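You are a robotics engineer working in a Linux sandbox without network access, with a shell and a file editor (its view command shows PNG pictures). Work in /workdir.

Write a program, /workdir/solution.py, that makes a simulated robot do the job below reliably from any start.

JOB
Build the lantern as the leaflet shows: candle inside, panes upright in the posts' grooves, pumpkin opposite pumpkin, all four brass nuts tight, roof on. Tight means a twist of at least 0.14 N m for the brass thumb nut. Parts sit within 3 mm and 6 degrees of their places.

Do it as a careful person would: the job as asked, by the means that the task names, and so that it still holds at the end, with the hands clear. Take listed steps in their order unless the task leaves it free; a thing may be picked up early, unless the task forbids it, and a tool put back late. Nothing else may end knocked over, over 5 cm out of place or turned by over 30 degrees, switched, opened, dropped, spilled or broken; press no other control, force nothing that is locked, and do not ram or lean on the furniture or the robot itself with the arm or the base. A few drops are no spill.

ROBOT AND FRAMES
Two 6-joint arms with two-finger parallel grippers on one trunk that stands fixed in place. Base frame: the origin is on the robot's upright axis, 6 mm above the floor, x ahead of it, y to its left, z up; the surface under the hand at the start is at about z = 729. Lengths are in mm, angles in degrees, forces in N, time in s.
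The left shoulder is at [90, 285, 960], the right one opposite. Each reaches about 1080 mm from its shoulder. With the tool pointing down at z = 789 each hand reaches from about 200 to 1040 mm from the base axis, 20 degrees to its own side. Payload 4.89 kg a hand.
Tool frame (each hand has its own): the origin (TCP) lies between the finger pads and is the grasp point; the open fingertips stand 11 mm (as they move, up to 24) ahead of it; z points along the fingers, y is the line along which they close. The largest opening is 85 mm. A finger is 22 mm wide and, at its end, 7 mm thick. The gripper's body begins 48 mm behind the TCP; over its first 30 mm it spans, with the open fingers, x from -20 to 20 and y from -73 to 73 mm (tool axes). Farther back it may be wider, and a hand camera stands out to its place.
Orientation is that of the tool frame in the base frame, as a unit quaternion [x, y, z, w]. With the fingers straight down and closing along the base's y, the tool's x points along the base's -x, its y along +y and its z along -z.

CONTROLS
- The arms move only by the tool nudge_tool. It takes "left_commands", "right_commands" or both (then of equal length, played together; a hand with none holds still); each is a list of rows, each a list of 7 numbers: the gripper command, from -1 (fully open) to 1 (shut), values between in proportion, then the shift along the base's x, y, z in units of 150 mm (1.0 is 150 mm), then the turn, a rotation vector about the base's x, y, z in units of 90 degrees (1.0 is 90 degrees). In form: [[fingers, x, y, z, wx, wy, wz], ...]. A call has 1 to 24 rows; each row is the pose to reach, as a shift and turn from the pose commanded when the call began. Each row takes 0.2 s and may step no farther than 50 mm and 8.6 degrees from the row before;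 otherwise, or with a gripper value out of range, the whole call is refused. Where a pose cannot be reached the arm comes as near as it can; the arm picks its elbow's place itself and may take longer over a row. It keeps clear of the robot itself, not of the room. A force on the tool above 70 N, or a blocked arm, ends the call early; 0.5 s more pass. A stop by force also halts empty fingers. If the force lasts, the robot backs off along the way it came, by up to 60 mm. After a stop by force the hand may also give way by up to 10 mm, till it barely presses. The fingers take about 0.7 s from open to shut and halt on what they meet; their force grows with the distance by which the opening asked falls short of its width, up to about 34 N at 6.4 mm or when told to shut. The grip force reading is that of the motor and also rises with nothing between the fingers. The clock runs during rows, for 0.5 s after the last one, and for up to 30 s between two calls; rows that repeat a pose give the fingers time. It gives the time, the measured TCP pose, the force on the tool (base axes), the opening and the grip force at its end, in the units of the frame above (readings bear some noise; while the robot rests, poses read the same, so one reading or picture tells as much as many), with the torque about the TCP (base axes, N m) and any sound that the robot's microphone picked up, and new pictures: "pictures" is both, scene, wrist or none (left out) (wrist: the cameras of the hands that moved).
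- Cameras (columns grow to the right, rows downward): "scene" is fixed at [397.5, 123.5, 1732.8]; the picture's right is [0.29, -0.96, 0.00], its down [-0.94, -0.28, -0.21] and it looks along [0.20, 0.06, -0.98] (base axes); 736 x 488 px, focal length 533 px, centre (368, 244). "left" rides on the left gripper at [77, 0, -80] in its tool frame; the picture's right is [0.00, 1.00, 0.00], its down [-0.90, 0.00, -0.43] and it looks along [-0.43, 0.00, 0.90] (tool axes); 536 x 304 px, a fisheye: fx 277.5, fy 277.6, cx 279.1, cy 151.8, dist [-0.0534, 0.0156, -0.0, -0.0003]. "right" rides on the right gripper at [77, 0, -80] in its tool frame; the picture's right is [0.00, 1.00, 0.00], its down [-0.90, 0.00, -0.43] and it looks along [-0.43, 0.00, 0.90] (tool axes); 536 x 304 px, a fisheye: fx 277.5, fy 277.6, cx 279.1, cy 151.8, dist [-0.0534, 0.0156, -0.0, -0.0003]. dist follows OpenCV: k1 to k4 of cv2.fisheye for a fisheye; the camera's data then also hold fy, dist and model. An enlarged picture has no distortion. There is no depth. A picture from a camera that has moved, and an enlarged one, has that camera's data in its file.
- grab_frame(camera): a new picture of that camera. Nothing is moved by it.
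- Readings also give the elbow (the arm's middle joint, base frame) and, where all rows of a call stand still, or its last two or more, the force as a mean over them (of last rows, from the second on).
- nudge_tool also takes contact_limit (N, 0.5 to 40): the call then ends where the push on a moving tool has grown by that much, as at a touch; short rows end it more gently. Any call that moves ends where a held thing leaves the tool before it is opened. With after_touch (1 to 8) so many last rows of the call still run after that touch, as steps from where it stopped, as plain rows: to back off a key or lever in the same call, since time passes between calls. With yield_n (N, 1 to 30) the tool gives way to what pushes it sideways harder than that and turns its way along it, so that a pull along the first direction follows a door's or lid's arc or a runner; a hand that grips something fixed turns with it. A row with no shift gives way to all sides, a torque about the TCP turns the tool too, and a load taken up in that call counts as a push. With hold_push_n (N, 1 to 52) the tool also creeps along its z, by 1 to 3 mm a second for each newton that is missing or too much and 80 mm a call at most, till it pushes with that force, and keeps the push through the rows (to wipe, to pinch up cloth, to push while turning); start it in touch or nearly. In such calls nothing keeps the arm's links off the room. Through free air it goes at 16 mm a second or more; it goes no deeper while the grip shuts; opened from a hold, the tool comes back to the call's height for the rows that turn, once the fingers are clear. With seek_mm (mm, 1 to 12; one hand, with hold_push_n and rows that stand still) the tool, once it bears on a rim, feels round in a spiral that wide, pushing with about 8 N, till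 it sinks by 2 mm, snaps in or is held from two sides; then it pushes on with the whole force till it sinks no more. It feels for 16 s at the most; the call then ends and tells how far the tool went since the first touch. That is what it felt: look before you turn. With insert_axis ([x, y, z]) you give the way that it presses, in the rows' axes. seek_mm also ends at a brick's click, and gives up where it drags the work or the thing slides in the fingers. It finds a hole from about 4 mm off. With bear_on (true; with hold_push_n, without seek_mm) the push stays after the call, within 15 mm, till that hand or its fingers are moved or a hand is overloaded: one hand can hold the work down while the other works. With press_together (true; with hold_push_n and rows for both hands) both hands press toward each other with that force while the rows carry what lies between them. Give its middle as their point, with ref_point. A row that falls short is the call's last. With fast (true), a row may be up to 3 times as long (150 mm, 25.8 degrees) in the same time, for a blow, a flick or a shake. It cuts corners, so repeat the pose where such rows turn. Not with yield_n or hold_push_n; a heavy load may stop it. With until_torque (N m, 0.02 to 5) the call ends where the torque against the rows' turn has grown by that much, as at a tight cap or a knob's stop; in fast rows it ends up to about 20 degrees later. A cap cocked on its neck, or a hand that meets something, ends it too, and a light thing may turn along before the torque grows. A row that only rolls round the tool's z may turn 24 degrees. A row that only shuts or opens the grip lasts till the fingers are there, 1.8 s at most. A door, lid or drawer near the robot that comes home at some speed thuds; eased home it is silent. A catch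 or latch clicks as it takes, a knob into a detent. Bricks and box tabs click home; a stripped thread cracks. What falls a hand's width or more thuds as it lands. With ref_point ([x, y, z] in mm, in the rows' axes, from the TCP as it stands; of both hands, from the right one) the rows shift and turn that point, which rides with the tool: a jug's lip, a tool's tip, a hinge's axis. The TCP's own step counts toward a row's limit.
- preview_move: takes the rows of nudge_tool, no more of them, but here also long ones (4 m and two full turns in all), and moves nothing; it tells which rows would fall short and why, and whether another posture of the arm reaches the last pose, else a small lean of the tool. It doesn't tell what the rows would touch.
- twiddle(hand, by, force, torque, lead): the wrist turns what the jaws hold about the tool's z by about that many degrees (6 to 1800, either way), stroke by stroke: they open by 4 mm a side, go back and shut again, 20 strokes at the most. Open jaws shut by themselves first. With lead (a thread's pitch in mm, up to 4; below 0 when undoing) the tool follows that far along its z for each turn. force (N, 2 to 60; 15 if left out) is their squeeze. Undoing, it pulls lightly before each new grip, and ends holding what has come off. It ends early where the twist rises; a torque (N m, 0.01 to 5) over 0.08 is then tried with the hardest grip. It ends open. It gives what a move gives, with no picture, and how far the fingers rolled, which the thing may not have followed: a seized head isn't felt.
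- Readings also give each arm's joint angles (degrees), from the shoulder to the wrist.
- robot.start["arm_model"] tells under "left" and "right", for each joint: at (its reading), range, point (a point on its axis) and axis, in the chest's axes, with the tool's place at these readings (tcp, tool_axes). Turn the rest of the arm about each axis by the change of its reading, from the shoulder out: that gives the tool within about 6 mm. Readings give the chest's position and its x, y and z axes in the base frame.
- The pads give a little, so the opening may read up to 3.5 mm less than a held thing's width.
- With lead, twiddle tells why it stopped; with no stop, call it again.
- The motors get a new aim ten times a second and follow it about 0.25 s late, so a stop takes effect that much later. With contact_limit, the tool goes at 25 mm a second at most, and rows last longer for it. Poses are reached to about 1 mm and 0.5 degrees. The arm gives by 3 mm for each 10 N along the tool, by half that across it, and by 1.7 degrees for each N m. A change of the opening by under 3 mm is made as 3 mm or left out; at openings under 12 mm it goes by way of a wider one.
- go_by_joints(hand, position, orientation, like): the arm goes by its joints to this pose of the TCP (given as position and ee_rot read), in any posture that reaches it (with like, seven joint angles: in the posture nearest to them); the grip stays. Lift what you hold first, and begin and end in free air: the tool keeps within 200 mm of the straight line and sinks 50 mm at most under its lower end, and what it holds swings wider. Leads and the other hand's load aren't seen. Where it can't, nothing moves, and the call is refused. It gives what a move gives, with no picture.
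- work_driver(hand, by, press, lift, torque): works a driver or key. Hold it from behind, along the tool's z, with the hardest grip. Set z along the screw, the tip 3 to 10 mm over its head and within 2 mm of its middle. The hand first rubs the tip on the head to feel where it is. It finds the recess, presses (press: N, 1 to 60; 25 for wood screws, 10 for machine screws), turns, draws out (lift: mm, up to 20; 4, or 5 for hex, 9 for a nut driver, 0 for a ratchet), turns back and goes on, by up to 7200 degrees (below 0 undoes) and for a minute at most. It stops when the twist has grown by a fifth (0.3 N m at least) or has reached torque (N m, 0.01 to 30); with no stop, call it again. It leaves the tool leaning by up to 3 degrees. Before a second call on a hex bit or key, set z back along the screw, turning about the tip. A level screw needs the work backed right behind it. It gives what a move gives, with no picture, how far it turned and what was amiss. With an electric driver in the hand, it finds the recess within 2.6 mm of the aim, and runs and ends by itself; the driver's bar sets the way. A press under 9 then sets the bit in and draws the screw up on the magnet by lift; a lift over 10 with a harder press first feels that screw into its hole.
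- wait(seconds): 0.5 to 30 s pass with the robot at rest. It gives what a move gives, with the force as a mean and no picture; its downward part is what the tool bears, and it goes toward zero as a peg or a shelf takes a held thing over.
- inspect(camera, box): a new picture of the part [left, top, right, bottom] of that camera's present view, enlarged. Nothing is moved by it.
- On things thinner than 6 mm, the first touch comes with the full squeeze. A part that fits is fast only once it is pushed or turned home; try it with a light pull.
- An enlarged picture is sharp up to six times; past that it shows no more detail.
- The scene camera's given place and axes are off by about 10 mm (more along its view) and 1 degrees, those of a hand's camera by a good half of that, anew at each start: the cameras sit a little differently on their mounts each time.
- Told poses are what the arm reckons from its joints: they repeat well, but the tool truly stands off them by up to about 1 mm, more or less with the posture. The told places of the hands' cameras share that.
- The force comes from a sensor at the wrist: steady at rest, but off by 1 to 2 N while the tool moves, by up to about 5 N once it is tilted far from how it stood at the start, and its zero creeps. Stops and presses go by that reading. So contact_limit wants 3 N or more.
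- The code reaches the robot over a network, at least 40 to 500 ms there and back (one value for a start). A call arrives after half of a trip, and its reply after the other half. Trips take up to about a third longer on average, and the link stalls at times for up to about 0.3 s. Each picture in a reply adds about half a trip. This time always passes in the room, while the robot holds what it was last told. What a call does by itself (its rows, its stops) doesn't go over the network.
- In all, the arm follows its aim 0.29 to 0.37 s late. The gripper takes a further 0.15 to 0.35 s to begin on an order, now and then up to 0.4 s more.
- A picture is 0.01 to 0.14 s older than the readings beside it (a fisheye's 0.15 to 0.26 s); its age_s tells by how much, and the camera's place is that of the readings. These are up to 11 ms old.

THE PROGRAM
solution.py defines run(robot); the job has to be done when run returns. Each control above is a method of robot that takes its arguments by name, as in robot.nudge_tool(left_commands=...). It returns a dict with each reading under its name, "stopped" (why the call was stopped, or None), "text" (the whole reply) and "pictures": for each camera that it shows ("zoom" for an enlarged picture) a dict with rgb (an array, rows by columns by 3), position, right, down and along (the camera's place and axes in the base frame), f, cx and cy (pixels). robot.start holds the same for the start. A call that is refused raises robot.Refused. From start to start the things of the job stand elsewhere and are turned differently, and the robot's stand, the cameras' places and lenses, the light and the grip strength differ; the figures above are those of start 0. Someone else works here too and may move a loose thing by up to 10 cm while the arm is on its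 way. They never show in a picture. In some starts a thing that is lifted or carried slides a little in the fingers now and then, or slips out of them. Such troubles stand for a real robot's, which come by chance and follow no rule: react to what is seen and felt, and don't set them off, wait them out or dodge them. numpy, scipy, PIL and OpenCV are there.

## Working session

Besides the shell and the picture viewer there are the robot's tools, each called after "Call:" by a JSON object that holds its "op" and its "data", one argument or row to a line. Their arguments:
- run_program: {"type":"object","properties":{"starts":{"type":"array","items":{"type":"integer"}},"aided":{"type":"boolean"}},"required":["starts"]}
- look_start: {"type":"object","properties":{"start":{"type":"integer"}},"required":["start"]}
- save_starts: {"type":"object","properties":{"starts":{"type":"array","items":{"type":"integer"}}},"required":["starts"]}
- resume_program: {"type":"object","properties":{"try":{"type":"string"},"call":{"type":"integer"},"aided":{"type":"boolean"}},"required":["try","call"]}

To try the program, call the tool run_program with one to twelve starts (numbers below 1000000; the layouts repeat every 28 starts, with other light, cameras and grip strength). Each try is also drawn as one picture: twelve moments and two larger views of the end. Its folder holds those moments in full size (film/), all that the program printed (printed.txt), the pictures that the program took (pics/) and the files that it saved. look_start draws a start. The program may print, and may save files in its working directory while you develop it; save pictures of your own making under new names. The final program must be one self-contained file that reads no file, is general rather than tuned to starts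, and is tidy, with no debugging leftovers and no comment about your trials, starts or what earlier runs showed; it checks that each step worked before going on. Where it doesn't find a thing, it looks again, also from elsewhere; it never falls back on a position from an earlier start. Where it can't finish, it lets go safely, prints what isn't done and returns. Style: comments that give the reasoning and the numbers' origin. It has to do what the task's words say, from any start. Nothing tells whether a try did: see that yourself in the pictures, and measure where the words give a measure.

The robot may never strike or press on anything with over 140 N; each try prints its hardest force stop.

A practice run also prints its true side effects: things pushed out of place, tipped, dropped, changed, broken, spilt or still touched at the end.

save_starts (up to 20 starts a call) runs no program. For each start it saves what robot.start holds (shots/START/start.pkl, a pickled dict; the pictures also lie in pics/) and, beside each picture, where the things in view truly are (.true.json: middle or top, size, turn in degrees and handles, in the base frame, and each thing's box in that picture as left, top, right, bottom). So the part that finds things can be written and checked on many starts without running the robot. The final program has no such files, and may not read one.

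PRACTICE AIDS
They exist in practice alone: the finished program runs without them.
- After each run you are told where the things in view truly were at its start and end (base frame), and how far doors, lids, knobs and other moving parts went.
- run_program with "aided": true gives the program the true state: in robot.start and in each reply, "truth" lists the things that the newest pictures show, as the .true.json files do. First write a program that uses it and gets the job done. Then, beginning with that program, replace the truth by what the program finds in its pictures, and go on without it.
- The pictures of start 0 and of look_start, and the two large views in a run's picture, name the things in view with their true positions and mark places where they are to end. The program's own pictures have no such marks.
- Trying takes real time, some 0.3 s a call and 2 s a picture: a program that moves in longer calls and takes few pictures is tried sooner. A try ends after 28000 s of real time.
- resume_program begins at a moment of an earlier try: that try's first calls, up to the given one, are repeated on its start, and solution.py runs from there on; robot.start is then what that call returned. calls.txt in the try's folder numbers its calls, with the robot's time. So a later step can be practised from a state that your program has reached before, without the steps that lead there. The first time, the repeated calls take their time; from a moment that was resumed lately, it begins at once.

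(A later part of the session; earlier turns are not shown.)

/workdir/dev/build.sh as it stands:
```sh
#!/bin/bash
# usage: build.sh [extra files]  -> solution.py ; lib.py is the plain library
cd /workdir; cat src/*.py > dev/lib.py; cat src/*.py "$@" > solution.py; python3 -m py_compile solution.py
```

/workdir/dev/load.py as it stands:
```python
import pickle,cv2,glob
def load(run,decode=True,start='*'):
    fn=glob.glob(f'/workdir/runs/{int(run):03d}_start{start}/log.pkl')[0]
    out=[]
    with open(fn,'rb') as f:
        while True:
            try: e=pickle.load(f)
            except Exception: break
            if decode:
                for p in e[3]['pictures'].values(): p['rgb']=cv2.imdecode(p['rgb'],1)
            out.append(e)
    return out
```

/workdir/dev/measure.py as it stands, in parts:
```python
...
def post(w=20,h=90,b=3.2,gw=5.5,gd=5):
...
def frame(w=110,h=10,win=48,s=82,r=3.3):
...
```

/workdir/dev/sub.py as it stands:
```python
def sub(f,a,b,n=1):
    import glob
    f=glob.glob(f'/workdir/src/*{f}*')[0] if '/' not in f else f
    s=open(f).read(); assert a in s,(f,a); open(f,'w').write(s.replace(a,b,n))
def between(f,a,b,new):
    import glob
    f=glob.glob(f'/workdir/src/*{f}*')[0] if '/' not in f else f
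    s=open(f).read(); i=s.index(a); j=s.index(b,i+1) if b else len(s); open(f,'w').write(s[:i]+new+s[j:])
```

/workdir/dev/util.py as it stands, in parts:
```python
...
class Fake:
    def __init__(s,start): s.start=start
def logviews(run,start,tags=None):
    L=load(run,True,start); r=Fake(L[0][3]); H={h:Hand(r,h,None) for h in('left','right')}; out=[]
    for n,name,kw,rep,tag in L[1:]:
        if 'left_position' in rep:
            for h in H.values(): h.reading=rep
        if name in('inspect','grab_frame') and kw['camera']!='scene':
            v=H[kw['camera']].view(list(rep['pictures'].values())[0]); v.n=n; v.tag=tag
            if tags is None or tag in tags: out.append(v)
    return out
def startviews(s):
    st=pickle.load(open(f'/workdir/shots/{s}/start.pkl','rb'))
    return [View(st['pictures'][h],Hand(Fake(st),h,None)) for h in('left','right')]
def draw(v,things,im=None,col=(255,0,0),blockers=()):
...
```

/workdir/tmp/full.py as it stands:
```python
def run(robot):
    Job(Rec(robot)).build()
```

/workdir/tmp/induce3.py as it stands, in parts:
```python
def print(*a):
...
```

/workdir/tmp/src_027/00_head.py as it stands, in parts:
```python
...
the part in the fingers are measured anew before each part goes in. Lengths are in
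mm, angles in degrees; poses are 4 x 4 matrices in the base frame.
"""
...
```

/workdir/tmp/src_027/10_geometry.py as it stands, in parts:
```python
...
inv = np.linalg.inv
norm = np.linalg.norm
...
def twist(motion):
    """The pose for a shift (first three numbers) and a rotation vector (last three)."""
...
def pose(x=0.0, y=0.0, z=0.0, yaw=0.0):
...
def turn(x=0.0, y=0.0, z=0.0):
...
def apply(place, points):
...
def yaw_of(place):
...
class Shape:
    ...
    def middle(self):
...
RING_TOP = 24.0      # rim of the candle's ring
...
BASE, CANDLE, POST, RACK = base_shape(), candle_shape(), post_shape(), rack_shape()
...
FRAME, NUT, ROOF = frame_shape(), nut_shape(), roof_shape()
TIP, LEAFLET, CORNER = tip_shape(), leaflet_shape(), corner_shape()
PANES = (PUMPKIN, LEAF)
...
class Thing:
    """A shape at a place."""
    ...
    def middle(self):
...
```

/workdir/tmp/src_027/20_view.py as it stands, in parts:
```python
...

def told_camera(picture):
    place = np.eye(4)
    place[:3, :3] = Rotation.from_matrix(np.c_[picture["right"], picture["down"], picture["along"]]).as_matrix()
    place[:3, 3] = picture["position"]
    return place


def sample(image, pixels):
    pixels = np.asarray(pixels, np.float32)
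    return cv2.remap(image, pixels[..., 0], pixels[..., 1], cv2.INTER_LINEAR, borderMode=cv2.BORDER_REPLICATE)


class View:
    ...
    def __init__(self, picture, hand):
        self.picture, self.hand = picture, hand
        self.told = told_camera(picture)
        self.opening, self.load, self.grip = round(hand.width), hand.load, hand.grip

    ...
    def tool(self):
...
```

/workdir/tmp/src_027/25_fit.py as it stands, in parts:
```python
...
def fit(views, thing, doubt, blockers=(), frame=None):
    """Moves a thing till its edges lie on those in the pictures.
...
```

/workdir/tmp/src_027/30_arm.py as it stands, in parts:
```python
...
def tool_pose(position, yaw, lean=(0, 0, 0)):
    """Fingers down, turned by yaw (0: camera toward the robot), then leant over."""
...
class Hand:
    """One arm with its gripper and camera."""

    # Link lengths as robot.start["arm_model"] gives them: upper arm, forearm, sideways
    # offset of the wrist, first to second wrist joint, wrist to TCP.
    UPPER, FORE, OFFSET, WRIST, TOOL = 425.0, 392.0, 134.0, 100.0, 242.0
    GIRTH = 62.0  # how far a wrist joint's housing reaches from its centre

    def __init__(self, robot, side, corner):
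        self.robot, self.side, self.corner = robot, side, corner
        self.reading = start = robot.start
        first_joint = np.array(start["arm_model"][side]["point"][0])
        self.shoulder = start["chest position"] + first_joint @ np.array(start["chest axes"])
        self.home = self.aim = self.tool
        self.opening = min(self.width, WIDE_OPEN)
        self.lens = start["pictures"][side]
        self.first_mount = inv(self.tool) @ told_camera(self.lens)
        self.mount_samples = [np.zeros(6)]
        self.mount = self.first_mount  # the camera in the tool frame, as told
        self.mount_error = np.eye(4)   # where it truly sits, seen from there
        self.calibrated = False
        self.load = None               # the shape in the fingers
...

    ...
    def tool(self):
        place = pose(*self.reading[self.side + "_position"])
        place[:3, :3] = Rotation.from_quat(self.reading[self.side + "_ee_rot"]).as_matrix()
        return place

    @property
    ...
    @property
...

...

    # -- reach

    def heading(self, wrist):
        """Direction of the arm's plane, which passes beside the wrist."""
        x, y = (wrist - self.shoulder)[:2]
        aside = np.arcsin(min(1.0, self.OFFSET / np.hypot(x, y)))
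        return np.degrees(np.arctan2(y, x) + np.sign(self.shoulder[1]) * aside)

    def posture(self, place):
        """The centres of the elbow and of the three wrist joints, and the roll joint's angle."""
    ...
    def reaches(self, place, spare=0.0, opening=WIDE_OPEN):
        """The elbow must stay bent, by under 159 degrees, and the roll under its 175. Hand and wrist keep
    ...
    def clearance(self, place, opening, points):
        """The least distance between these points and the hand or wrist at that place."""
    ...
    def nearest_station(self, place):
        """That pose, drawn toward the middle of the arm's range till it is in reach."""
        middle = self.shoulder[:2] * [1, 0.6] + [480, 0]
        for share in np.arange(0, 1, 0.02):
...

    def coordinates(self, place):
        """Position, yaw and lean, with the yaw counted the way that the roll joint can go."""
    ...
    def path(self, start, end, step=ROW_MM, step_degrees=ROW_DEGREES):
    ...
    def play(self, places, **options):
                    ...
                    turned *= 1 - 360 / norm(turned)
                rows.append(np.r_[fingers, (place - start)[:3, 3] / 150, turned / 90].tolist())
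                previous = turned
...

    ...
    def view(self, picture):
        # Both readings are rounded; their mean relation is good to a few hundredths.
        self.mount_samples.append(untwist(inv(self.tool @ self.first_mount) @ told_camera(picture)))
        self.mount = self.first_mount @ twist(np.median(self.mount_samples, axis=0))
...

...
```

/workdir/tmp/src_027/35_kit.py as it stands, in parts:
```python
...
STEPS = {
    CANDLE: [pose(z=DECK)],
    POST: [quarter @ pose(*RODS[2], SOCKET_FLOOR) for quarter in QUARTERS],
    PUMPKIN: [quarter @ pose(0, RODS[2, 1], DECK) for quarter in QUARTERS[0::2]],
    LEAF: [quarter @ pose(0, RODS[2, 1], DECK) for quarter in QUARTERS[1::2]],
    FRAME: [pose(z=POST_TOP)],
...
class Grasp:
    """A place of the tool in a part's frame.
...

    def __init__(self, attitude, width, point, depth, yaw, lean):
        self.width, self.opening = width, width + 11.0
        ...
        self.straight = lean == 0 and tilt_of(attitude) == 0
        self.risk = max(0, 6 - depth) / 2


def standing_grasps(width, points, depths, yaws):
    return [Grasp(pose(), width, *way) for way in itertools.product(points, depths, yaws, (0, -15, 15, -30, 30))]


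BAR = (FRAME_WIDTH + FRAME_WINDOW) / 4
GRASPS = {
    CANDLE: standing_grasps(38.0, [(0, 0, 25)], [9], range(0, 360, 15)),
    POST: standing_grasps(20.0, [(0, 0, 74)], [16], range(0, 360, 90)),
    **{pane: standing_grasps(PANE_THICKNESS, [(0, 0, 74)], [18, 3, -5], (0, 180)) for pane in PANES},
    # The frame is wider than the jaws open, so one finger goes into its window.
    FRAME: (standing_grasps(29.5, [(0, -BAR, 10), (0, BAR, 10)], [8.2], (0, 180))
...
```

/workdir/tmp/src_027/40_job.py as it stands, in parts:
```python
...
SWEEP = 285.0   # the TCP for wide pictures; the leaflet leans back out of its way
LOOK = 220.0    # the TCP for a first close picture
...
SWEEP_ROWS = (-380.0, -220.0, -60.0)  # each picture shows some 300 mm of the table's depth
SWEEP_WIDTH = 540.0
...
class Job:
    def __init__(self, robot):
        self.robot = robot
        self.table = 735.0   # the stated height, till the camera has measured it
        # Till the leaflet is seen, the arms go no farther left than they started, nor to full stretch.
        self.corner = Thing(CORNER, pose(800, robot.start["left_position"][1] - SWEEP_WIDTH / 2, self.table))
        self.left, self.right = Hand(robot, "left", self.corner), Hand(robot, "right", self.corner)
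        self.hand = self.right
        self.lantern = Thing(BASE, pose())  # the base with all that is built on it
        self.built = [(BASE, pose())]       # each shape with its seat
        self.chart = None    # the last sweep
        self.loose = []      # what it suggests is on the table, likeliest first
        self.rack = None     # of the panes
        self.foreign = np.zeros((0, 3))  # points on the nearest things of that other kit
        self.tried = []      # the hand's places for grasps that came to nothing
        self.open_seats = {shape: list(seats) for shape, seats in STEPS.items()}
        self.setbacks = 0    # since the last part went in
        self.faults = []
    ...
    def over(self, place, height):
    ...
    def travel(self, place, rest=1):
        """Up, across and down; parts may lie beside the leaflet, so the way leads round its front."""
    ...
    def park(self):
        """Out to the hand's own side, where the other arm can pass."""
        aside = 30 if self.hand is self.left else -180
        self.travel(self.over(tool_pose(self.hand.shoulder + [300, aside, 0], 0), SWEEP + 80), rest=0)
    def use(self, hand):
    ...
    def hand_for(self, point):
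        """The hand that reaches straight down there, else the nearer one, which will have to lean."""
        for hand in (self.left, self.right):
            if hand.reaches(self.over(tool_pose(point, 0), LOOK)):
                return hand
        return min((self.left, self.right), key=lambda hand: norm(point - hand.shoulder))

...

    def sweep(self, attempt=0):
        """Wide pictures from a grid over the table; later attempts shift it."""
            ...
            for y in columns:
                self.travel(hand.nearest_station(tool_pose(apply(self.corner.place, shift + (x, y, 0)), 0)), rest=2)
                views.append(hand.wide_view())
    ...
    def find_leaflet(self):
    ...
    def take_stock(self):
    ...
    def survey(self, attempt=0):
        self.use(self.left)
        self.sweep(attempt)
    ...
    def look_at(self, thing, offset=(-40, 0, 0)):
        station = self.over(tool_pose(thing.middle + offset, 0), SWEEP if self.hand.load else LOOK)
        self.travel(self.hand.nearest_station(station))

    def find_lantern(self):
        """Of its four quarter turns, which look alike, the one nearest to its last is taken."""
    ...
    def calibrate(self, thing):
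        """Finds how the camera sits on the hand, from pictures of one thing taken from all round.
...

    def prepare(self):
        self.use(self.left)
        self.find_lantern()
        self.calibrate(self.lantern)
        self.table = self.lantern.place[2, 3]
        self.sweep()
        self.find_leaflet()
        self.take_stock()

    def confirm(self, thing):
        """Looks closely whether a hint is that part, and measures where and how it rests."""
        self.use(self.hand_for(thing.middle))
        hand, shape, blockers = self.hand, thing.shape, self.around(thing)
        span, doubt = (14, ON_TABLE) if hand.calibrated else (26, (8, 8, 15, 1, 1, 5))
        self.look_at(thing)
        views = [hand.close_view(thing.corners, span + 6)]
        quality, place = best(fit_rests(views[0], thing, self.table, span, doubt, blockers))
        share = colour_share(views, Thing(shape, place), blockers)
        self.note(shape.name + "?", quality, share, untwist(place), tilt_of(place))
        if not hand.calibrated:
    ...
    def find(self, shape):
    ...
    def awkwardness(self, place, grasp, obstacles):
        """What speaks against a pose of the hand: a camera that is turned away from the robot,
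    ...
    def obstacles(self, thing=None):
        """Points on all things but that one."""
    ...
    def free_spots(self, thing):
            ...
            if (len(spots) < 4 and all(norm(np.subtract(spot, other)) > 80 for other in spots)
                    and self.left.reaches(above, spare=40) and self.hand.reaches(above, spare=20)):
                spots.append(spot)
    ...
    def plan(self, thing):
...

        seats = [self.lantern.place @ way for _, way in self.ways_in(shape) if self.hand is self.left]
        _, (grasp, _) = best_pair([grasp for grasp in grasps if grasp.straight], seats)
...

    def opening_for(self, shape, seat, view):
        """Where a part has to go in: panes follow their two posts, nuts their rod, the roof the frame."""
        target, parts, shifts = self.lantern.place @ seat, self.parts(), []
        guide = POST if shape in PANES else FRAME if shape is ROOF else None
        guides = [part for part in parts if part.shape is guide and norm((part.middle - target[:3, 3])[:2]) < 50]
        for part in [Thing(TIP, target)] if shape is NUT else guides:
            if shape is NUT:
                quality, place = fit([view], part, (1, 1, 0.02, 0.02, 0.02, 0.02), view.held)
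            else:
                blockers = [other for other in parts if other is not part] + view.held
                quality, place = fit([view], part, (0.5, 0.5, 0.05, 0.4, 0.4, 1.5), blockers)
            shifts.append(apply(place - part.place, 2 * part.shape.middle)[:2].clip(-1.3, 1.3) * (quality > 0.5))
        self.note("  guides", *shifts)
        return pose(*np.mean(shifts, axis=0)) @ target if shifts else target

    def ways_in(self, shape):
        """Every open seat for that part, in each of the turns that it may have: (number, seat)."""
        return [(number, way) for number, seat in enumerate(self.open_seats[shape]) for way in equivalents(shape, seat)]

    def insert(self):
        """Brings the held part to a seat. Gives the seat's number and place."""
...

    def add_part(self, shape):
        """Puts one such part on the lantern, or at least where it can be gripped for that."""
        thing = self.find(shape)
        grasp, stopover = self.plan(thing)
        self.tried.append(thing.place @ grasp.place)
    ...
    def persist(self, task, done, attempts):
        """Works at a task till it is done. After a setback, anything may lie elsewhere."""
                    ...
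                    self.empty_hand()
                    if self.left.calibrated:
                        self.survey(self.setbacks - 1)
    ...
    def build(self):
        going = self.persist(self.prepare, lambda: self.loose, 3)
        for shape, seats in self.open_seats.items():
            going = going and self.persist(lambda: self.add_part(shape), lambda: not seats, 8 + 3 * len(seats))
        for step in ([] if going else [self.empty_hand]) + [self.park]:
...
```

```bash
cd /workdir && cat > tmp/e1.py <<'E'
from sub import *
# roof guide
between('40_','    def opening_for','    def ways_in','''    def opening_for(self, shape, seat, view):
        """Where a part has to go in: panes follow their two posts, nuts their rod."""
        target, parts, shifts = self.lantern.place @ seat, self.parts(), []
        posts = [part for part in parts if part.shape is POST and norm((part.middle - target[:3, 3])[:2]) < 50]
        for part in [Thing(TIP, target)] * (shape is NUT) + posts * (shape in PANES):
            if shape is NUT:
                quality, place = fit([view], part, (1, 1, 0.02, 0.02, 0.02, 0.02), view.held)
            else:
                blockers = [other for other in parts if other is not part] + view.held
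                quality, place = fit([view], part, (0.5, 0.5, 0.05, 0.4, 0.4, 1.5), blockers)
            shifts.append(apply(place - part.place, 2 * part.shape.middle)[:2].clip(-1.3, 1.3) * (quality > 0.5))
        self.note("  guides", *shifts)
        return pose(*np.mean(shifts, axis=0)) @ target if shifts else target

''')
# work frame
sub('00_','poses are 4 x 4 matrices in the base frame.','poses are 4 x 4 matrices in the base frame, which is first\nturned so that the table lies ahead.')
between('20_','def told_camera','def sample','')
sub('20_','self.told = told_camera(picture)','self.told = hand.told_camera(picture)')
between('30_','    def __init__(self, robot, side, corner)','        self.opening = min','''    def __init__(self, robot, side, facing, corner):
        self.robot, self.side, self.facing, self.corner = robot, side, facing, corner
        self.outward = 1 if side == "left" else -1
        self.reading = start = robot.start
        first_joint = np.array(start["arm_model"][side]["point"][0])
        self.shoulder = apply(facing, start["chest position"] + first_joint @ np.array(start["chest axes"]))
        self.aim = self.tool
''')
sub('30_','inv(self.tool) @ told_camera(self.lens)','inv(self.tool) @ self.told_camera(self.lens)')
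sub('30_','self.first_mount) @ told_camera(picture)','self.first_mount) @ self.told_camera(picture)')
sub('30_','''"_ee_rot"]).as_matrix()
        return place
''','''"_ee_rot"]).as_matrix()
        return self.facing @ place
''')
sub('30_','''    # -- reach
''','''    def told_camera(self, picture):
        place = pose(*picture["position"])
        place[:3, :3] = Rotation.from_matrix(np.c_[picture["right"], picture["down"], picture["along"]]).as_matrix()
        return self.facing @ place

    # -- reach
''')
sub('30_','np.sign(self.shoulder[1])','self.outward',2)
sub('30_','rows.append(np.r_[fingers, (place - start)[:3, 3] / 150, turned / 90].tolist())','''motion = apply(inv(self.facing), [(place - start)[:3, 3] / 150, turned / 90])
                rows.append([fingers, *motion.ravel().tolist()])''')
sub('30_','''        """That pose, drawn toward the middle of the arm's range till it is in reach."""
''','''        """That pose, drawn toward the middle of the arm's range till it is in reach. Far out, the
        hand leans outward with its camera ahead, which brings that 250 mm farther."""
        if norm((place[:3, 3] - self.shoulder)[:2]) > 940:
            heading = self.heading(place[:3, 3])
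            place = tool_pose(place[:3, 3], heading - 155, -35 * pose(yaw=heading)[:3, 1])
''')
between('40_','    def __init__(self, robot):','        self.lantern = Thing(BASE','''    def __init__(self, robot):
        self.table = 735.0   # the stated height, till the camera has measured it
        # The robot may stand side-on to the table, which the scene camera looks at. Then only
        # the nearer arm works; else the left one builds, and the right one hands things over.
        scene = robot.start["pictures"]["scene"]
        spot = scene["position"] + np.array(scene["along"]) * (self.table - scene["position"][2]) / scene["along"][2]
        facing = turn(z=-90 * np.sign(spot[1]) * (abs(spot[1]) > 2 * spot[0]))
        self.corner = Thing(CORNER, pose())
        left, right = (Hand(robot, side, facing, self.corner) for side in ("left", "right"))
        self.hands = [hand for hand in (left, right) if hand.shoulder[0] > 0]
        self.builder, self.hand = self.hands[0], self.hands[-1]
        self.robot, self.left, self.right = robot, left, right  # DEV
        # Till the leaflet is seen, it is taken to stand between the hands, short of their full stretch.
        between = max(left.tool[1, 3] - SWEEP_WIDTH / 2, right.tool[1, 3] + 180)
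        self.corner.place = pose(max(800, apply(facing, spot)[0]), between, self.table)
''')
sub('40_','aside = 30 if self.hand is self.left else -180','aside = 30 if self.hand is self.builder else -180')
sub('40_','for hand in (self.left, self.right):','for hand in self.hands:')
sub('40_','min((self.left, self.right), key','min(self.hands, key')
sub('40_','self.use(self.left)','self.use(self.builder)',2)
sub('40_','self.left.reaches(above, spare=40)','self.builder.reaches(above, max(40, radius))')
sub('40_','if self.hand is self.left]','if self.hand is self.builder]')
sub('40_','if self.left.calibrated','if self.builder.calibrated')
sub('40_','enumerate(self.open_seats[shape]) for way','enumerate(self.open_seats.get(shape, [])) for way')
between('40_','    def prepare(self):','    def confirm','''    def prepare(self):
        self.use(self.builder)
        self.find_lantern()
        self.calibrate(self.lantern)
        self.table = self.lantern.place[2, 3]
        self.sweep()
        self.find_leaflet()
        self.take_stock()
        if not self.prepared():
            self.loose.append(self.lantern)
            self.fetch(self.lantern)
            self.lantern = self.loose[0]
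            self.survey()

    def prepared(self):
        """Whether the parts are seen, and the base is so near that the hand comes straight down on all of it."""
        return self.loose and self.builder.reaches(self.over(tool_pose(self.lantern.middle, 0), LOOK), spare=70)

''')
sub('40_','''    def add_part(self, shape):
        """Puts one such part on the lantern, or at least where it can be gripped for that."""
        thing = self.find(shape)
''','''    def fetch(self, thing):
        """Puts a part on the lantern, or at least where it can be reached better."""
''')
sub('40_','self.persist(self.prepare, lambda: self.loose, 3)','self.persist(self.prepare, self.prepared, 3)')
sub('40_','lambda: self.add_part(shape)','lambda: self.fetch(self.find(shape))')
# grasps
sub('35_','def __init__(self, attitude, width, point, depth, yaw, lean):','def __init__(self, attitude, width, point, depth, yaw, lean, risk=0):')
sub('35_','self.risk = max(0, 6 - depth) / 2','self.risk = risk + max(0, 6 - depth) / 2')
between('35_','def standing_grasps','BAR =','''STEEP = (-45, 45, -54, 54)  # leans for what is out of reach otherwise


def standing_grasps(width, points, depths, yaws):
    return [Grasp(pose(), width, *way, lean, risk=10 * (lean in STEEP))
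            for *way, lean in itertools.product(points, depths, yaws, (0, -15, 15, -30, 30, *STEEP))]


def corner_grasps():
    """At full stretch, the hand cannot choose from which side it comes at a post."""
    return [Grasp(pose(), 20 * abs(turn(z=yaw)[0]).sum(), (0, 0, 74), 10, yaw, lean, risk=12)
            for yaw in range(0, 360, 10) for lean in STEEP]


''')
sub('35_','''    POST: standing_grasps(20.0, [(0, 0, 74)], [16], range(0, 360, 90)),''','''    POST: standing_grasps(20.0, [(0, 0, 74)], [16], range(0, 360, 90)) + corner_grasps(),''')
sub('35_','''GRASPS = {
''','''GRASPS = {
    BASE: standing_grasps(46.0, [(0, 0, RING_TOP)], [4.2], range(0, 360, 90)),  # by its ring, between the rods
''')
E
PYTHONPATH=dev python tmp/e1.py && sed -i 's/Hand(r,h,None)/Hand(r,h,np.eye(4),None)/; s/Hand(Fake(st),h,None)/Hand(Fake(st),h,np.eye(4),None)/' dev/util.py && dev/build.sh && cat > tmp/side1.py <<'E'
import sys,time; sys.path.insert(0,'dev')
from util import *
s=108
st=pickle.load(open(f'shots/{s}/start.pkl','rb')); job=Job(Fake(st)); job.note=lambda *a:print(*a)
h=job.hand; print(h.side,h.shoulder,h.tool[:3,3],job.corner.place[:3,3])
seen={}
for c in ['scene','left','right']:
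    for t in json.load(open(f'shots/{s}/pics/000_{c}.true.json'))['things']: seen[(t['name'],tuple(t['centre']))]=t
T=[thing(t) for t in seen.values()]
for t in T: t.place=h.facing@t.place
P=[t for t in T if t.shape in PANES]
T.append(Thing(RACK,pose(*(np.mean([p.place[:3,3] for p in P],0)-[0,0,6]),yaw_of(P[0].place))))
job.lantern=[t for t in T if t.shape is BASE][0]; job.table=job.lantern.place[2,3]; job.loose=[t for t in T if t.shape is not BASE]
job.corner.place=pose(1250,430,job.table)
job.lantern.place=pose(880,400,job.table)
for shape in STEPS:
  for t in sorted([t for t in job.loose if t.shape is shape],key=lambda t:norm(t.middle-h.shoulder)):
    O=job.obstacles(t); t0=time.time()
    R=sorted([(g.risk+job.awkwardness(t.place@g.place,g,O),i) for i,g in enumerate(GRASPS[t.shape])])
    print(t.shape.name,t.middle.round(),round(norm((t.middle-h.shoulder)[:2])),sum(np.isfinite(r[0]) for r in R),round(time.time()-t0,1))
    for c,i in R[:2]:
        g=GRASPS[t.shape][i]; p=t.place@g.place
        if np.isfinite(c): print('    ',round(c,1),round(g.width,1),h.coordinates(p).round(),'roll',round(h.posture(p)[1]),'clear',round(h.clearance(p,g.opening,O),1),'span',round(norm(h.posture(p)[0][1]-h.shoulder)))
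    job.loose.remove(t)
E
python tmp/side1.py
```

```text
right [419.9  60.  960.2] [ 918.7  207.3 1008. ] [1190.09  387.3   735.  ]
candle [1136.  236.  750.] 737 153 0.2
     0.0 38.0 [1136.  236.  766.    4.    0.   -0.    0.] roll 1 clear 66.2 span 627
     0.0 38.0 [1136.  236.  766.  -11.   -0.   -0.    0.] roll -14 clear 69.3 span 627
post [1081.  691.  772.] 914 72 0.2
     0.1 20.0 [1075.  690.  811.    9.    2.  -15.    0.] roll -27 clear 19.1 span 753
     0.5 20.0 [1069.  689.  812.    9.    5.  -30.    0.] roll -27 clear 21.6 span 707
post [1217.  568.  772.] 945 55 0.1
     0.2 20.0 [1211.  566.  811.   23.    6.  -14.    0.] roll -1 clear 22.7 span 773
     2.7 20.0 [1206.  563.  812.   23.   12.  -28.    0.] roll -1 clear 7.8 span 716
post [1069.  763.  772.] 957 60 0.1
     0.5 20.0 [1057.  760.  812.   14.    7.  -29.    0.] roll -26 clear 71.2 span 749
     1.2 20.0 [1072.  751.  812.  -76.   29.    7.   -0.] roll -110 clear 37.1 span 783
post [1178.  695.  772.] 989 51 0.1
     1.8 20.0 [1175.  683.  812. -105.   29.   -8.    0.] roll -135 clear 23.1 span 780
     11.0 20.0 [1161.  699.  810.  -15.  -12.  -43.    0.] roll -47 clear 50.4 span 797
pumpkin pane [1057.  575.  776.] 819 36 0.1
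     0.8 4.0 [1057.  575.  814.   81.    0.   -0.    0.] roll 51 clear 12.9 span 715
     1.2 4.0 [1057.  575.  814.  -99.   -0.    0.    0.] roll -129 clear 12.9 span 715
pumpkin pane [1100.  567.  776.] 848 30 0.0
     0.8 4.0 [1100.  567.  814.   81.    0.   -0.    0.] roll 53 clear 15.2 span 744
     1.2 4.0 [1100.  567.  814.  -99.   -0.    0.    0.] roll -127 clear 15.2 span 744
leaf pane [1014.  582.  776.] 791 36 0.0
     0.8 4.0 [1014.  582.  814.   81.    0.   -0.    0.] roll 49 clear 40.4 span 686
     0.9 4.0 [1015.  588.  816.   81.  -15.    2.    0.] roll 45 clear 33.3 span 744
leaf pane [1144.  560.  776.] 880 30 0.0
     0.8 4.0 [1144.  560.  814.   81.    0.   -0.    0.] roll 55 clear 40.4 span 776
     0.9 4.0 [1143.  554.  816.   81.   15.   -2.    0.] roll 58 clear 33.3 span 728
frame [960. 229. 732.] 566 51 0.1
     0.0 29.5 [965. 269. 753.  -7.  -0.  -0.   0.] roll -15 clear 32.7 span 469
     0.0 29.5 [955. 189. 753.  -7.  -0.  -0.   0.] roll -6 clear 37.2 span 435
nut [931. 106. 736.] 513 56 0.0
     0.8 19.6 [940. 114. 757.  39. -19.  23.   0.] roll 36 clear 10.8 span 524
     0.9 19.6 [931. 106. 755.  84.   0.  -0.   0.] roll 94 clear 18.9 span 397
nut [1111.  113.  736.] 693 52 0.0
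     0.0 19.6 [1111.  113.  755.    3.    0.   -0.    0.] roll 10 clear 44.2 span 581
     0.1 19.6 [1117.  113.  757.    4.   -1.   15.    0.] roll 9 clear 40.1 span 656
nut [1186.   59.  736.] 766 45 0.0
     0.0 19.6 [1186.   59.  755.    1.    0.   -0.    0.] roll 12 clear 224.5 span 655
     0.1 19.6 [1192.   59.  757.    1.   -0.   15.    0.] roll 10 clear 283.8 span 730
nut [1193.  448.  736.] 865 31 0.0
     0.0 19.6 [1193.  448.  755.   10.    0.   -0.    0.] roll -7 clear 34.2 span 755
     0.1 19.6 [1187.  447.  757.   10.    3.  -15.    0.] roll -8 clear 31.5 span 691
roof [913.  43. 748.] 493 180 0.2
     0.0 17.0 [913.  43. 776.  -0.  -0.  -0.   0.] roll 18 clear 270.3 span 379
     0.0 17.0 [913.  43. 776.  15.   0.  -0.   0.] roll 33 clear 270.3 span 379
```

```bash
cd /workdir && cat > tmp/e2.py <<'E'
from sub import *
between('35_','def corner_grasps','BAR =','')
sub('35_',' + corner_grasps(),',',')
between('40_','    def prepared','    def confirm','''    def prepared(self):
        """Whether the parts are seen, and the base is so near that the hand comes straight down on every rod."""
        return self.loose and self.builder.stretch(self.lantern.middle) < Hand.STRAIGHT_DOWN - 60

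''')
sub('30_','''    GIRTH = 62.0  # how far a wrist joint's housing reaches from its centre
''','''    GIRTH = 62.0           # how far a wrist joint's housing reaches from its centre
    STRAIGHT_DOWN = 875.0  # how far the hand gets without leaning, as high as parts are carried
''')
sub('30_','''    def heading(self, wrist):''','''    def stretch(self, point):
        return norm((point - self.shoulder)[:2])

    def heading(self, wrist):''')
sub('30_','self.OFFSET / np.hypot(x, y)','self.OFFSET / self.stretch(wrist)')
sub('30_','if norm((place[:3, 3] - self.shoulder)[:2]) > 940:','if self.stretch(place[:3, 3]) > self.STRAIGHT_DOWN + 50:')
sub('40_','key=lambda hand: norm(point - hand.shoulder))','key=lambda hand: hand.stretch(point))')
E
PYTHONPATH=dev python tmp/e2.py && dev/build.sh && cat > tmp/side2.py <<'E'
import sys,time,re; sys.path.insert(0,'dev')
from util import *
lf={}
for fn in sorted(glob.glob('runs/02[2-7]*/notes.txt')):
    s=int(re.findall(r'start(\d+)',fn)[0])
    for l in open(fn):
        w=l.replace('[',' ').replace(']',' ').split()
        if len(w)>8 and w[1]=='leaflet' and float(w[2])>.45: lf[s%28]=np.array(w[3:9],float)
out=[]
for s in sorted((int(d.split('/')[1]) for d in glob.glob('shots/*')),key=lambda s:(s%28,s)):
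    st=pickle.load(open(f'shots/{s}/start.pkl','rb')); job=Job(Fake(st)); h=job.builder
    l=lf.get(s%28,np.full(6,np.nan)); g=job.corner.place[:3,3]
    far=max(h.stretch(apply(job.corner.place,(x,y,0))) for x in SWEEP_ROWS for y in(-270,270))
    far2=max(h.stretch(apply(twist(np.nan_to_num(l)),(x,y,0))) for x in SWEEP_ROWS for y in(-270,270))
    out.append([s,s%28,*(g-l[:3])[:2],far,far2,len(job.hands)])
out=np.array(out); print(out[out[:,0]<28].round()); print(np.nanmin(out,0),np.nanmax(out,0))
E
python tmp/side2.py
```

```text
[[   0.    0.   -5.  -72.  873.  834.    2.]
 [   1.    1.   10.   18.  894.  898.    2.]
 [   2.    2.   -1.  -74.  884.  830.    2.]
 [   3.    3.   -9. -123.  874.  828.    2.]
 [   4.    4.   19.   28.  819.  862.    2.]
 [   5.    5.   -1.   43.  891.  911.    2.]
 [   6.    6.   14. -146. 1029.  906.    2.]
 [   7.    7.  -38.  -79.  860.  873.    2.]
 [   8.    8.   -8.  -64.  959.  904.    2.]
 [   9.    9.    5.   -5.  870.  872.    2.]
 [  10.   10.   -6.  -53.  877.  858.    2.]
 [  11.   11.   10.   97.  839.  900.    2.]
 [  12.   12.   23.   -3.  825.  830.    2.]
 [  13.   13.   -8.  -22.  876.  851.    2.]
 [  14.   14.  -10.  -74.  847.  823.    2.]
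 [  15.   15.   10.   18.  841.  844.    2.]
 [  16.   16.    3.  -44.  814.  833.    2.]
 [  17.   17.   24.  111.  782.  814.    2.]
 [  18.   18.    9.  -68.  845.  808.    2.]
 [  19.   19.  -16.  -81.  891.  862.    2.]
 [  20.   20.  -10.  -82.  867.  854.    2.]
 [  21.   21.    1.  -72.  876.  841.    2.]
 [  22.   22.   -7.  -13.  832.  848.    2.]
 [  23.   23.    5.  -81.  839.  790.    2.]
 [  24.   24. -160. -199.  809.  925.    2.]
 [  25.   25.   -4. -166.  930.  860.    2.]
 [  26.   26.  -10.  -63.  931.  897.    2.]
 [  27.   27.   39.  -61.  913.  836.    2.]]
[   0.      0.   -159.78 -228.34  776.29  789.79    1.  ] [ 482.     27.    238.87  122.51 1053.83  924.94    2.  ]
```

```bash
cd /workdir && cat > tmp/e3.py <<'E'
from sub import *
between('30_','        """That pose, drawn toward the middle','        middle = self.shoulder','''        """That pose, drawn toward the middle of the arm's range till it is in reach."""
''')
sub('40_','''    def sweep(self, attempt=0):''','''    def station(self, point):
        """The hand's place for a picture from there. Where no hand gets, it leans out with its camera ahead."""
        hand, heading = self.hand, self.hand.heading(point)
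        if any(other.stretch(point) < Hand.STRAIGHT_DOWN + 50 for other in self.hands):
            return hand.nearest_station(tool_pose(point, 0))
        return hand.nearest_station(tool_pose(point, heading - 155, -35 * pose(yaw=heading)[:3, 1]))

    def sweep(self, attempt=0):''')
sub('40_','self.travel(hand.nearest_station(tool_pose(apply(self.corner.place, shift + (x, y, 0)), 0)), rest=2)','self.travel(self.station(apply(self.corner.place, shift + (x, y, 0))), rest=2)')
between('40_','        station = self.over(tool_pose(thing.middle + offset','    def find_lantern','''        x, y, _ = thing.middle + offset
        self.travel(self.station(np.array([x, y, self.table + (SWEEP if self.hand.load else LOOK)])))

''')
E
PYTHONPATH=dev python tmp/e3.py && dev/build.sh dev/rec.py dev/hooks.py tmp/full.py
```

```text
(no output)
```

Call:
{"op": "run_program", "data": {
  "starts": [80,108],
  "aided": true
}}

```text
start 80: the program ran to its end; ended at 1637 s after 710 calls; force stops 0; side effects: none; picture: runs/033_start80/film.png
truly, at the start (base frame, mm): lantern base middle [443.0, -1047.0, 788.0], turned -5.0 degrees; grooved post middle [691.0, -1081.0, 770.0], turned -171.0 degrees; grooved post middle [763.0, -1069.0, 770.0], turned -76.0 degrees; grooved post middle [568.0, -1217.0, 770.0], turned -157.0 degrees; grooved post middle [695.0, -1178.0, 770.0], turned 75.0 degrees; pumpkin pane middle [575.0, -1057.0, 774.0], turned 171.0 degrees; leaf pane middle [582.0, -1014.0, 774.0], turned 171.0 degrees; pumpkin pane middle [567.0, -1100.0, 774.0], turned 171.0 degrees; leaf pane middle [560.0, -1144.0, 774.0], turned 171.0 degrees; battery candle middle [236.0, -1136.0, 756.0], turned 4.0 degrees; lantern frame middle [229.0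, -960.0, 730.0], turned 173.0 degrees; lantern roof middle [43.0, -913.0, 746.0], turned 165.0 degrees; brass thumb nut middle [59.0, -1186.0, 735.0], turned 69.0 degrees; brass thumb nut middle [106.0, -931.0, 735.0], turned -28.0 degrees; brass thumb nut middle [113.0, -1111.0, 735.0], turned 26.0 degrees; brass thumb nut middle [448.0, -1193.0, 735.0], turned -102.0 degrees
truly, at the end (base frame, mm): lantern base middle [447.0, -1049.0, 788.0], turned -10.0 degrees; grooved post middle [415.0, -1002.0, 785.0], turned -100.0 degrees; grooved post middle [494.0, -1016.0, 785.0], turned 170.0 degrees; grooved post middle [480.0, -1095.0, 785.0], turned 80.0 degrees; pumpkin pane middle [408.0, -1041.0, 786.0], turned 80.0 degrees; leaf pane middle [454.0, -1009.0, 786.0], turned 170.0 degrees; lantern frame middle [448.0, -1049.0, 835.0], turned 170.0 degrees; lantern roof middle [448.0, -1049.0, 854.0], turned 170.0 degrees; brass thumb nut middle [401.0, -1081.0, 849.0], turned 48.0 degrees; brass thumb nut middle [479.0, -1095.0, 849.0], turned 47.0 degrees; brass thumb nut middle [415.0, -1003.0, 849.0], turned 2.0 degrees; brass thumb nut middle [494.0, -1017.0, 849.0], turned -179.0 degrees; tail feather middle [-93.0, -970.0, 778.0], turned 173.0 degrees
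Setback: the right hand did not arrive: stopped in row 6 (right hand): the held thing left the tool; the commanded pose is now the measured one.
The lantern is built.

start 108: the program ran to its end; ended at 3053 s after 1332 calls; force stops 0; side effects: none; picture: runs/033_start108/film.png
truly, at the start (base frame, mm): lantern base middle [443.0, -1047.0, 789.0], turned -5.0 degrees; grooved post middle [691.0, -1081.0, 772.0], turned -171.0 degrees; grooved post middle [763.0, -1069.0, 772.0], turned -76.0 degrees; grooved post middle [568.0, -1217.0, 772.0], turned -157.0 degrees; grooved post middle [695.0, -1178.0, 772.0], turned 75.0 degrees; pumpkin pane middle [575.0, -1057.0, 776.0], turned 171.0 degrees; leaf pane middle [582.0, -1014.0, 776.0], turned 171.0 degrees; pumpkin pane middle [567.0, -1100.0, 776.0], turned 171.0 degrees; leaf pane middle [560.0, -1144.0, 776.0], turned 171.0 degrees; battery candle middle [236.0, -1136.0, 757.0], turned 4.0 degrees; lantern frame middle [229.0, -960.0, 732.0], turned 173.0 degrees; lantern roof middle [43.0, -913.0, 747.0], turned 165.0 degrees; brass thumb nut middle [59.0, -1186.0, 736.0], turned 69.0 degrees; brass thumb nut middle [106.0, -931.0, 736.0], turned -28.0 degrees; brass thumb nut middle [113.0, -1111.0, 736.0], turned 26.0 degrees; brass thumb nut middle [448.0, -1193.0, 736.0], turned -102.0 degrees
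truly, at the end (base frame, mm): lantern base middle [445.0, -1048.0, 789.0], turned -5.0 degrees; grooved post middle [409.0, -1006.0, 786.0], turned -95.0 degrees; grooved post middle [481.0, -1092.0, 786.0], turned 84.0 degrees; grooved post middle [488.0, -1012.0, 786.0], turned 175.0 degrees; grooved post middle [402.0, -1085.0, 786.0], turned 85.0 degrees; leaf pane middle [442.0, -1088.0, 787.0], turned 175.0 degrees; pumpkin pane middle [406.0, -1045.0, 787.0], turned 85.0 degrees; leaf pane middle [448.0, -1009.0, 787.0], turned 175.0 degrees; battery candle middle [445.0, -1049.0, 775.0], turned -2.0 degrees; lantern frame middle [444.0, -1049.0, 836.0], turned 175.0 degrees; lantern roof middle [43.0, -913.0, 747.0], turned 165.0 degrees; brass thumb nut middle [408.0, -1005.0, 851.0], turned 57.0 degrees; brass thumb nut middle [401.0, -1085.0, 851.0], turned 53.0 degrees; brass thumb nut middle [481.0, -1092.0, 851.0], turned 5.0 degrees; brass thumb nut middle [365.0, -1071.0, 737.0], turned 125.0 degrees; tail feather middle [-93.0, -970.0, 780.0], turned 173.0 degrees
Setback: the right hand did not arrive: stopped in row 17 (right hand): the held thing left the tool; the commanded pose is now the measured one.
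Setback: the right hand did not arrive: stopped in row 4 (right hand): the held thing left the tool; the commanded pose is now the measured one.
Setback: the right hand did not arrive: stopped in row 5 (right hand): the held thing left the tool; the commanded pose is now the measured one.
Setback: the nut is not where it was looked for.
Setback: the nut is not where it was looked for.
Setback: the nut is not where it was looked for.
Setback: the nut is not where it was looked for.
Setback: the nut is not where it was looked for.
Setback: the right hand did not arrive: stopped in row 23 (right hand): the held thing left the tool; the commanded pose is now the measured one.
Setback: the hand touched something on its way to the nut.
Setback: the hand touched something on its way to the nut.
Setback: the nut is not where it was looked for.
Setback: the hand touched something on its way to the nut.
Setback: the hand touched something on its way to the nut.
Setback: the hand touched something on its way to the nut.
Setback: the nut is not where it was looked for.
Setback: the nut is not where it was looked for.
Setback: the hand touched something on its way to the nut.
Setback: the hand touched something on its way to the nut.
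Not done: 1 x nut not fitted, 1 x roof not fitted.
```

```bash
cd /workdir && ls runs | tail -8; grep -n -v -E "stroke|twist|slide|socket|lowered|foot|guides" runs/033_start108/notes.txt | awk -F: '$1>0' | cut -d: -f2- | sed -n '/nut?/,$p' | cut -c1-170 | head -150
```

```text
027_start84
027_start85
027_start86
027_start87
027_start88
027_start89
033_start108
033_start80
505 nut? 0.90 0.85 [1186.66 59.26 726.09 0.00 0.00 1.26] 0.00
505   cost 0.34
508   again 0.91 [-0.11 -0.06 0.25 0.00 0.00 -0.18]
511   gripped 19.70 [0.24 0.11 -0.13 0.33 -0.32 0.22] [-0.49 0.45 0.49]
512   low [-37.49 288.21] [-37.49 288.21] [-139.75 384.58]
516   load [0.56 0.38 0.00 0.10 0.00 -0.17] 0.95 0.90 [-0.19 -0.02 0.20 -0.18 0.18 0.10] 19.70
517   lantern 0.68 [0.51 0.08 0.04]
547   lantern 0.69 [-0.50 -0.76 -0.63]
548   sits 0.87 0.54 [-0.37 -0.08 0.41 -0.14 0.04 -5.69] 1031.20
548 checkpoint
550 nut? 0.90 0.86 [1110.32 114.14 726.06 0.00 0.00 3.27] 0.00
550   cost 0.00
553   again 0.90 [-0.04 -0.27 0.35 0.00 0.01 -0.14]
558   gripped 19.70 [0.30 0.08 -0.09 0.09 -0.24 0.27] [0.21 0.49 0.79]
559   low [-72.75 159.91] [-72.75 159.91] [-63.55 329.24]
563   load [0.01 0.32 0.01 -0.06 -0.00 0.14] 0.89 0.84 [0.22 0.02 -0.31 0.07 -0.09 0.01] 19.70
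564   lantern 0.66 [0.05 -0.24 0.01]
593   lantern 0.71 [0.42 0.74 -0.53]
594   sits 0.84 0.51 [-0.94 0.51 0.36 0.07 0.05 -11.99] 1159.90
594 checkpoint
596 nut? 0.86 0.90 [1193.58 448.04 726.03 0.00 0.00 -34.45] 0.00
596   cost 0.38
599   again 0.89 [-0.42 -0.31 0.18 0.00 -0.00 0.04]
602   gripped 19.70 [0.01 0.41 1.10 -0.24 -0.40 -0.04] [-0.19 1.29 0.90]
!! Setback: the right hand did not arrive: stopped in row 5 (right hand): the held thing left the tool; the commanded pose is now the measured one.
629 checkpoint
629   strays 0.13 [1020.58 527.12 837.92] 0.18 [1085.29 531.22 745.92]
631 nut? 0.49 0.95 [1235.54 419.82 742.46 149.86 -58.42 -78.43] 128.00
637   anyhow 0.58 [1235.33 419.83 743.44 -81.26 -100.89 20.12] 128.19
639 nut? 0.93 0.73 [931.41 106.59 726.02 0.00 0.00 -5.68] 0.00
639   cost 1.13
642   again 0.89 [0.12 -0.45 0.35 0.00 0.00 -0.02]
645   gripped 19.70 [-0.33 -0.48 1.64 -0.01 -0.34 -0.15] [0.24 0.72 1.04]
649   load [-0.23 0.33 -0.00 -0.04 -0.00 0.01] 0.91 0.86 [0.01 0.08 0.18 -0.14 -0.01 0.02] 19.70
650   lantern 0.66 [-0.21 0.29 0.12]
679   lantern 0.72 [0.63 -0.36 0.02]
680   sits 0.85 0.61 [0.40 0.35 0.23 0.09 -0.15 -9.09] 1401.50
680 checkpoint
!! Setback: the nut is not where it was looked for.
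705 checkpoint
705   strays 0.12 [1096.32 518.50 797.92] 0.17 [993.08 540.88 853.92]
707 nut? 0.47 0.82 [1221.76 427.46 731.76 10.01 57.40 -18.06] 58.00
713   anyhow 0.55 [1235.56 419.59 743.69 -143.10 -16.30 61.57] 128.44
715 nut? 0.35 0.00 [1084.47 380.75 735.01 -69.22 66.89 71.68] 88.00
!! Setback: the nut is not where it was looked for.
746 checkpoint
746   strays 0.14 [1004.42 488.52 745.93] 0.17 [1085.45 530.58 745.92]
748 nut? 0.47 0.95 [1236.18 419.82 742.46 149.88 -58.19 -78.40] 128.00
754   anyhow 0.56 [1235.16 419.80 745.12 116.88 -93.04 -69.00] 128.21
756 nut? 0.72 0.00 [1107.49 486.84 725.92 0.00 0.00 -5.95] 0.00
762   anyhow 0.00 [1114.81 500.33 725.92 0.00 0.00 0.00] 0.00
764 nut? 0.30 0.00 [963.42 -64.62 735.01 -63.70 70.33 65.96] 88.00
!! Setback: the nut is not where it was looked for.
789 checkpoint
789   strays 0.11 [1080.42 520.28 845.92] 0.13 [1080.50 530.89 753.92]
791 nut? 0.50 0.95 [1235.22 419.96 742.46 149.89 -58.14 -78.39] 128.00
797   anyhow 0.45 [1235.65 419.39 744.14 -151.85 44.61 77.43] 127.73
799 nut? 0.32 0.00 [1089.46 524.40 735.77 -47.80 86.15 79.87] 88.00
!! Setback: the nut is not where it was looked for.
830 checkpoint
830   strays 0.13 [1012.81 491.61 785.92] 0.14 [1084.81 532.64 745.92]
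832 nut? 0.47 0.82 [1221.80 427.32 731.74 9.88 57.42 -17.83] 58.00
838   anyhow 0.53 [1235.38 419.60 743.93 -81.20 -100.67 19.97] 128.01
840 nut? 0.85 0.00 [1132.67 459.41 742.42 102.59 81.89 -30.94] 128.00
842 nut? 0.32 0.68 [1036.33 -77.85 735.78 -29.60 89.66 63.85] 88.00
848   anyhow 0.25 [1036.35 -77.86 735.77 -29.51 89.67 63.76] 88.00
850 nut? 0.43 0.00 [1137.83 492.95 735.77 80.63 46.99 -58.52] 88.00
856   anyhow 0.00 [1149.62 497.90 725.92 0.00 0.00 0.00] 0.00
858 nut? 0.26 0.00 [993.15 -49.19 735.01 -62.88 70.80 65.12] 88.00
!! Setback: the nut is not where it was looked for.
883 checkpoint
883   strays 0.12 [1004.42 488.52 745.93] 0.10 [1120.46 526.24 769.92]
885 nut? 0.49 0.95 [1235.60 419.94 742.46 149.88 -58.19 -78.40] 128.00
891   anyhow 0.66 [1235.52 419.83 743.08 -143.25 -16.56 62.52] 128.14
891   cost 17.50 [1220.87 425.43 756.11 159.45 -7.40 -18.59 0.00] [988.91 276.69 755.65 0.00 0.00 -18.14 0.00]
894   again 0.86 [-0.18 0.51 -0.17 0.02 0.01 0.01]
897   gripped 19.70 [-0.38 -0.38 0.91 0.11 0.03 0.08] [0.58 1.60 1.81]
!! Setback: the right hand did not arrive: stopped in row 23 (right hand): the held thing left the tool; the commanded pose is now the measured one.
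932 checkpoint
932   strays 0.11 [1084.39 519.84 797.92] 0.17 [1082.67 530.81 753.92]
934 nut? 0.50 0.57 [1078.25 363.78 742.46 150.55 -49.66 -77.11] 128.00
940   anyhow 0.72 [1078.22 363.74 742.48 141.69 -60.59 -73.60] 128.17
940   cost 63.15 [1084.79 362.25 755.10 -12.34 7.68 34.15 -0.00] [1070.24 252.03 758.01 -0.00 0.00 -16.83 0.00]
!! Setback: the hand touched something on its way to the nut.
968 checkpoint
968   strays 0.11 [1008.86 528.27 833.93] 0.17 [1079.22 532.33 745.92]
970 nut? 0.52 0.53 [1078.26 363.62 742.44 150.55 -49.55 -77.09] 128.00
976   anyhow 0.69 [1078.25 363.58 742.56 141.46 -60.77 -73.95] 127.93
976   cost 65.97 [1084.79 362.08 755.21 -12.53 7.78 34.13 -0.00] [1006.66 265.03 757.99 -0.00 0.00 -17.07 0.00]
!! Setback: the hand touched something on its way to the nut.
1010 checkpoint
1010   strays 0.14 [1004.42 488.52 745.93] 0.18 [1083.97 531.11 745.92]
1012 nut? 0.53 0.53 [1078.72 364.22 742.46 150.54 -49.72 -77.12] 128.00
1018   anyhow 0.48 [1078.92 364.06 741.02 138.68 -59.83 -77.20] 124.94
1020 nut? 0.00 0.00 [1113.30 456.34 725.92 0.00 0.00 0.00] 0.00
1026   anyhow 0.00 [1113.30 456.34 725.92 0.00 0.00 0.00] 0.00
1028 nut? 0.35 0.00 [1104.08 500.99 735.77 80.32 47.35 -58.08] 88.00
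1034   anyhow 0.00 [1113.30 504.34 725.92 0.00 0.00 0.00] 0.00
1036 nut? 0.29 0.00 [965.74 -43.16 735.01 71.91 65.08 -74.47] 88.00
1038 nut? 0.31 0.71 [1035.87 -77.90 735.77 -26.76 89.98 61.26] 88.00
1044   anyhow 0.24 [1032.23 -68.08 734.80 7.18 87.79 -7.43] 88.00
!! Setback: the nut is not where it was looked for.
1069 checkpoint
1069   strays 0.10 [971.73 484.12 809.93] 0.12 [1087.05 530.19 745.92]
1071 nut? 0.52 0.57 [1078.29 363.67 742.45 150.55 -49.63 -77.10] 128.00
1077   anyhow 0.73 [1078.36 363.63 742.34 141.48 -60.70 -74.02] 127.88
1077   cost 65.64 [1084.90 362.13 755.00 167.52 7.80 34.12 -0.00] [1102.28 251.94 757.98 0.00 -0.00 17.12 0.00]
!! Setback: the hand touched something on its way to the nut.
1112 checkpoint
1112   strays 0.14 [1013.26 495.58 789.92] 0.19 [1078.81 532.62 745.92]
1114 nut? 0.50 0.57 [1078.18 364.29 742.45 150.54 -49.75 -77.12] 128.00
1120   anyhow 0.77 [1078.12 364.06 742.55 141.69 -60.44 -73.62] 128.13
1120   cost 70.14 [1084.69 362.58 755.17 -12.24 7.62 34.16 -0.00] [1006.32 265.32 758.01 -0.00 0.00 -16.87 0.00]
!! Setback: the hand touched something on its way to the nut.
1148 checkpoint
1148   strays 0.15 [1020.79 526.94 853.92] 0.17 [1083.99 531.49 745.92]
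1150 nut? 0.52 0.53 [1078.31 363.82 742.46 150.54 -49.68 -77.11] 128.00
1156   anyhow 0.79 [1078.16 363.80 742.65 141.70 -60.51 -73.63] 128.15
1156   cost 70.43 [1084.72 362.31 755.27 167.71 7.67 34.15 -0.00] [1039.08 256.71 758.01 -0.00 -0.00 16.85 0.00]
!! Setback: the hand touched something on its way to the nut.
1191 checkpoint
1191   strays 0.13 [1084.39 519.84 797.92] 0.18 [1078.92 531.71 753.92]
1193 nut? 0.49 0.53 [1078.14 363.61 742.45 150.55 -49.57 -77.09] 128.00
1199   anyhow 0.60 [1077.96 363.60 743.24 141.73 -60.46 -73.53] 128.20
!! Setback: the nut is not where it was looked for.
1224 checkpoint
1224   strays 0.15 [1050.77 435.04 833.92] 0.20 [1006.91 538.14 849.92]
1226 nut? 0.50 0.55 [1077.80 363.40 742.45 150.54 -49.78 -77.12] 128.00
1232   anyhow 0.58 [1078.19 363.45 741.75 -153.10 1.44 72.98] 128.05
1234 nut? 0.79 0.00 [1137.38 463.25 735.77 80.41 47.25 -58.21] 88.00
1240   anyhow 0.00 [1144.11 457.41 725.92 0.00 0.00 0.00] 0.00
1242 nut? 0.97 0.00 [1086.38 488.47 731.79 3.12 57.94 -5.64] 58.00
1244 nut? 0.00 0.00 [1016.08 345.94 725.92 0.00 0.00 -0.09] 0.00
1246 nut? 0.31 0.72 [1046.04 -62.60 735.77 93.46 29.23 -77.83] 88.00
1252   anyhow 0.25 [1043.24 -65.23 745.14 147.29 43.70 -37.64] 145.00
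!! Setback: the nut is not where it was looked for.
1283 checkpoint
1283   strays 0.14 [1004.42 488.52 745.93] 0.16 [1079.51 531.92 753.92]
1285 nut? 0.51 0.52 [1078.28 363.92 742.45 150.55 -49.62 -77.10] 128.00
1291   anyhow 0.73 [1078.23 363.71 742.49 141.42 -60.85 -73.80] 128.00
1291   cost 71.72 [1084.79 362.23 755.13 -12.57 7.70 34.14 -0.00] [1026.97 256.62 757.99 -0.00 -0.00 -17.00 0.00]
!! Setback: the hand touched something on its way to the nut.
1319 checkpoint
1319   strays 0.15 [1039.74 444.33 833.92] 0.14 [1121.95 526.17 757.92]
1321 nut? 0.50 0.53 [1078.23 364.05 742.45 150.55 -49.61 -77.10] 128.00
1327   anyhow 0.80 [1078.23 363.87 742.19 141.63 -60.53 -73.84] 128.01
1327   cost 72.11 [1084.78 362.37 754.83 167.67 7.74 34.13 -0.00] [1101.44 252.61 757.99 -0.00 0.00 16.99 -0.00]
!! Setback: the hand touched something on its way to the nut.
!! Not done: 1 x nut not fitted, 1 x roof not fitted.
```

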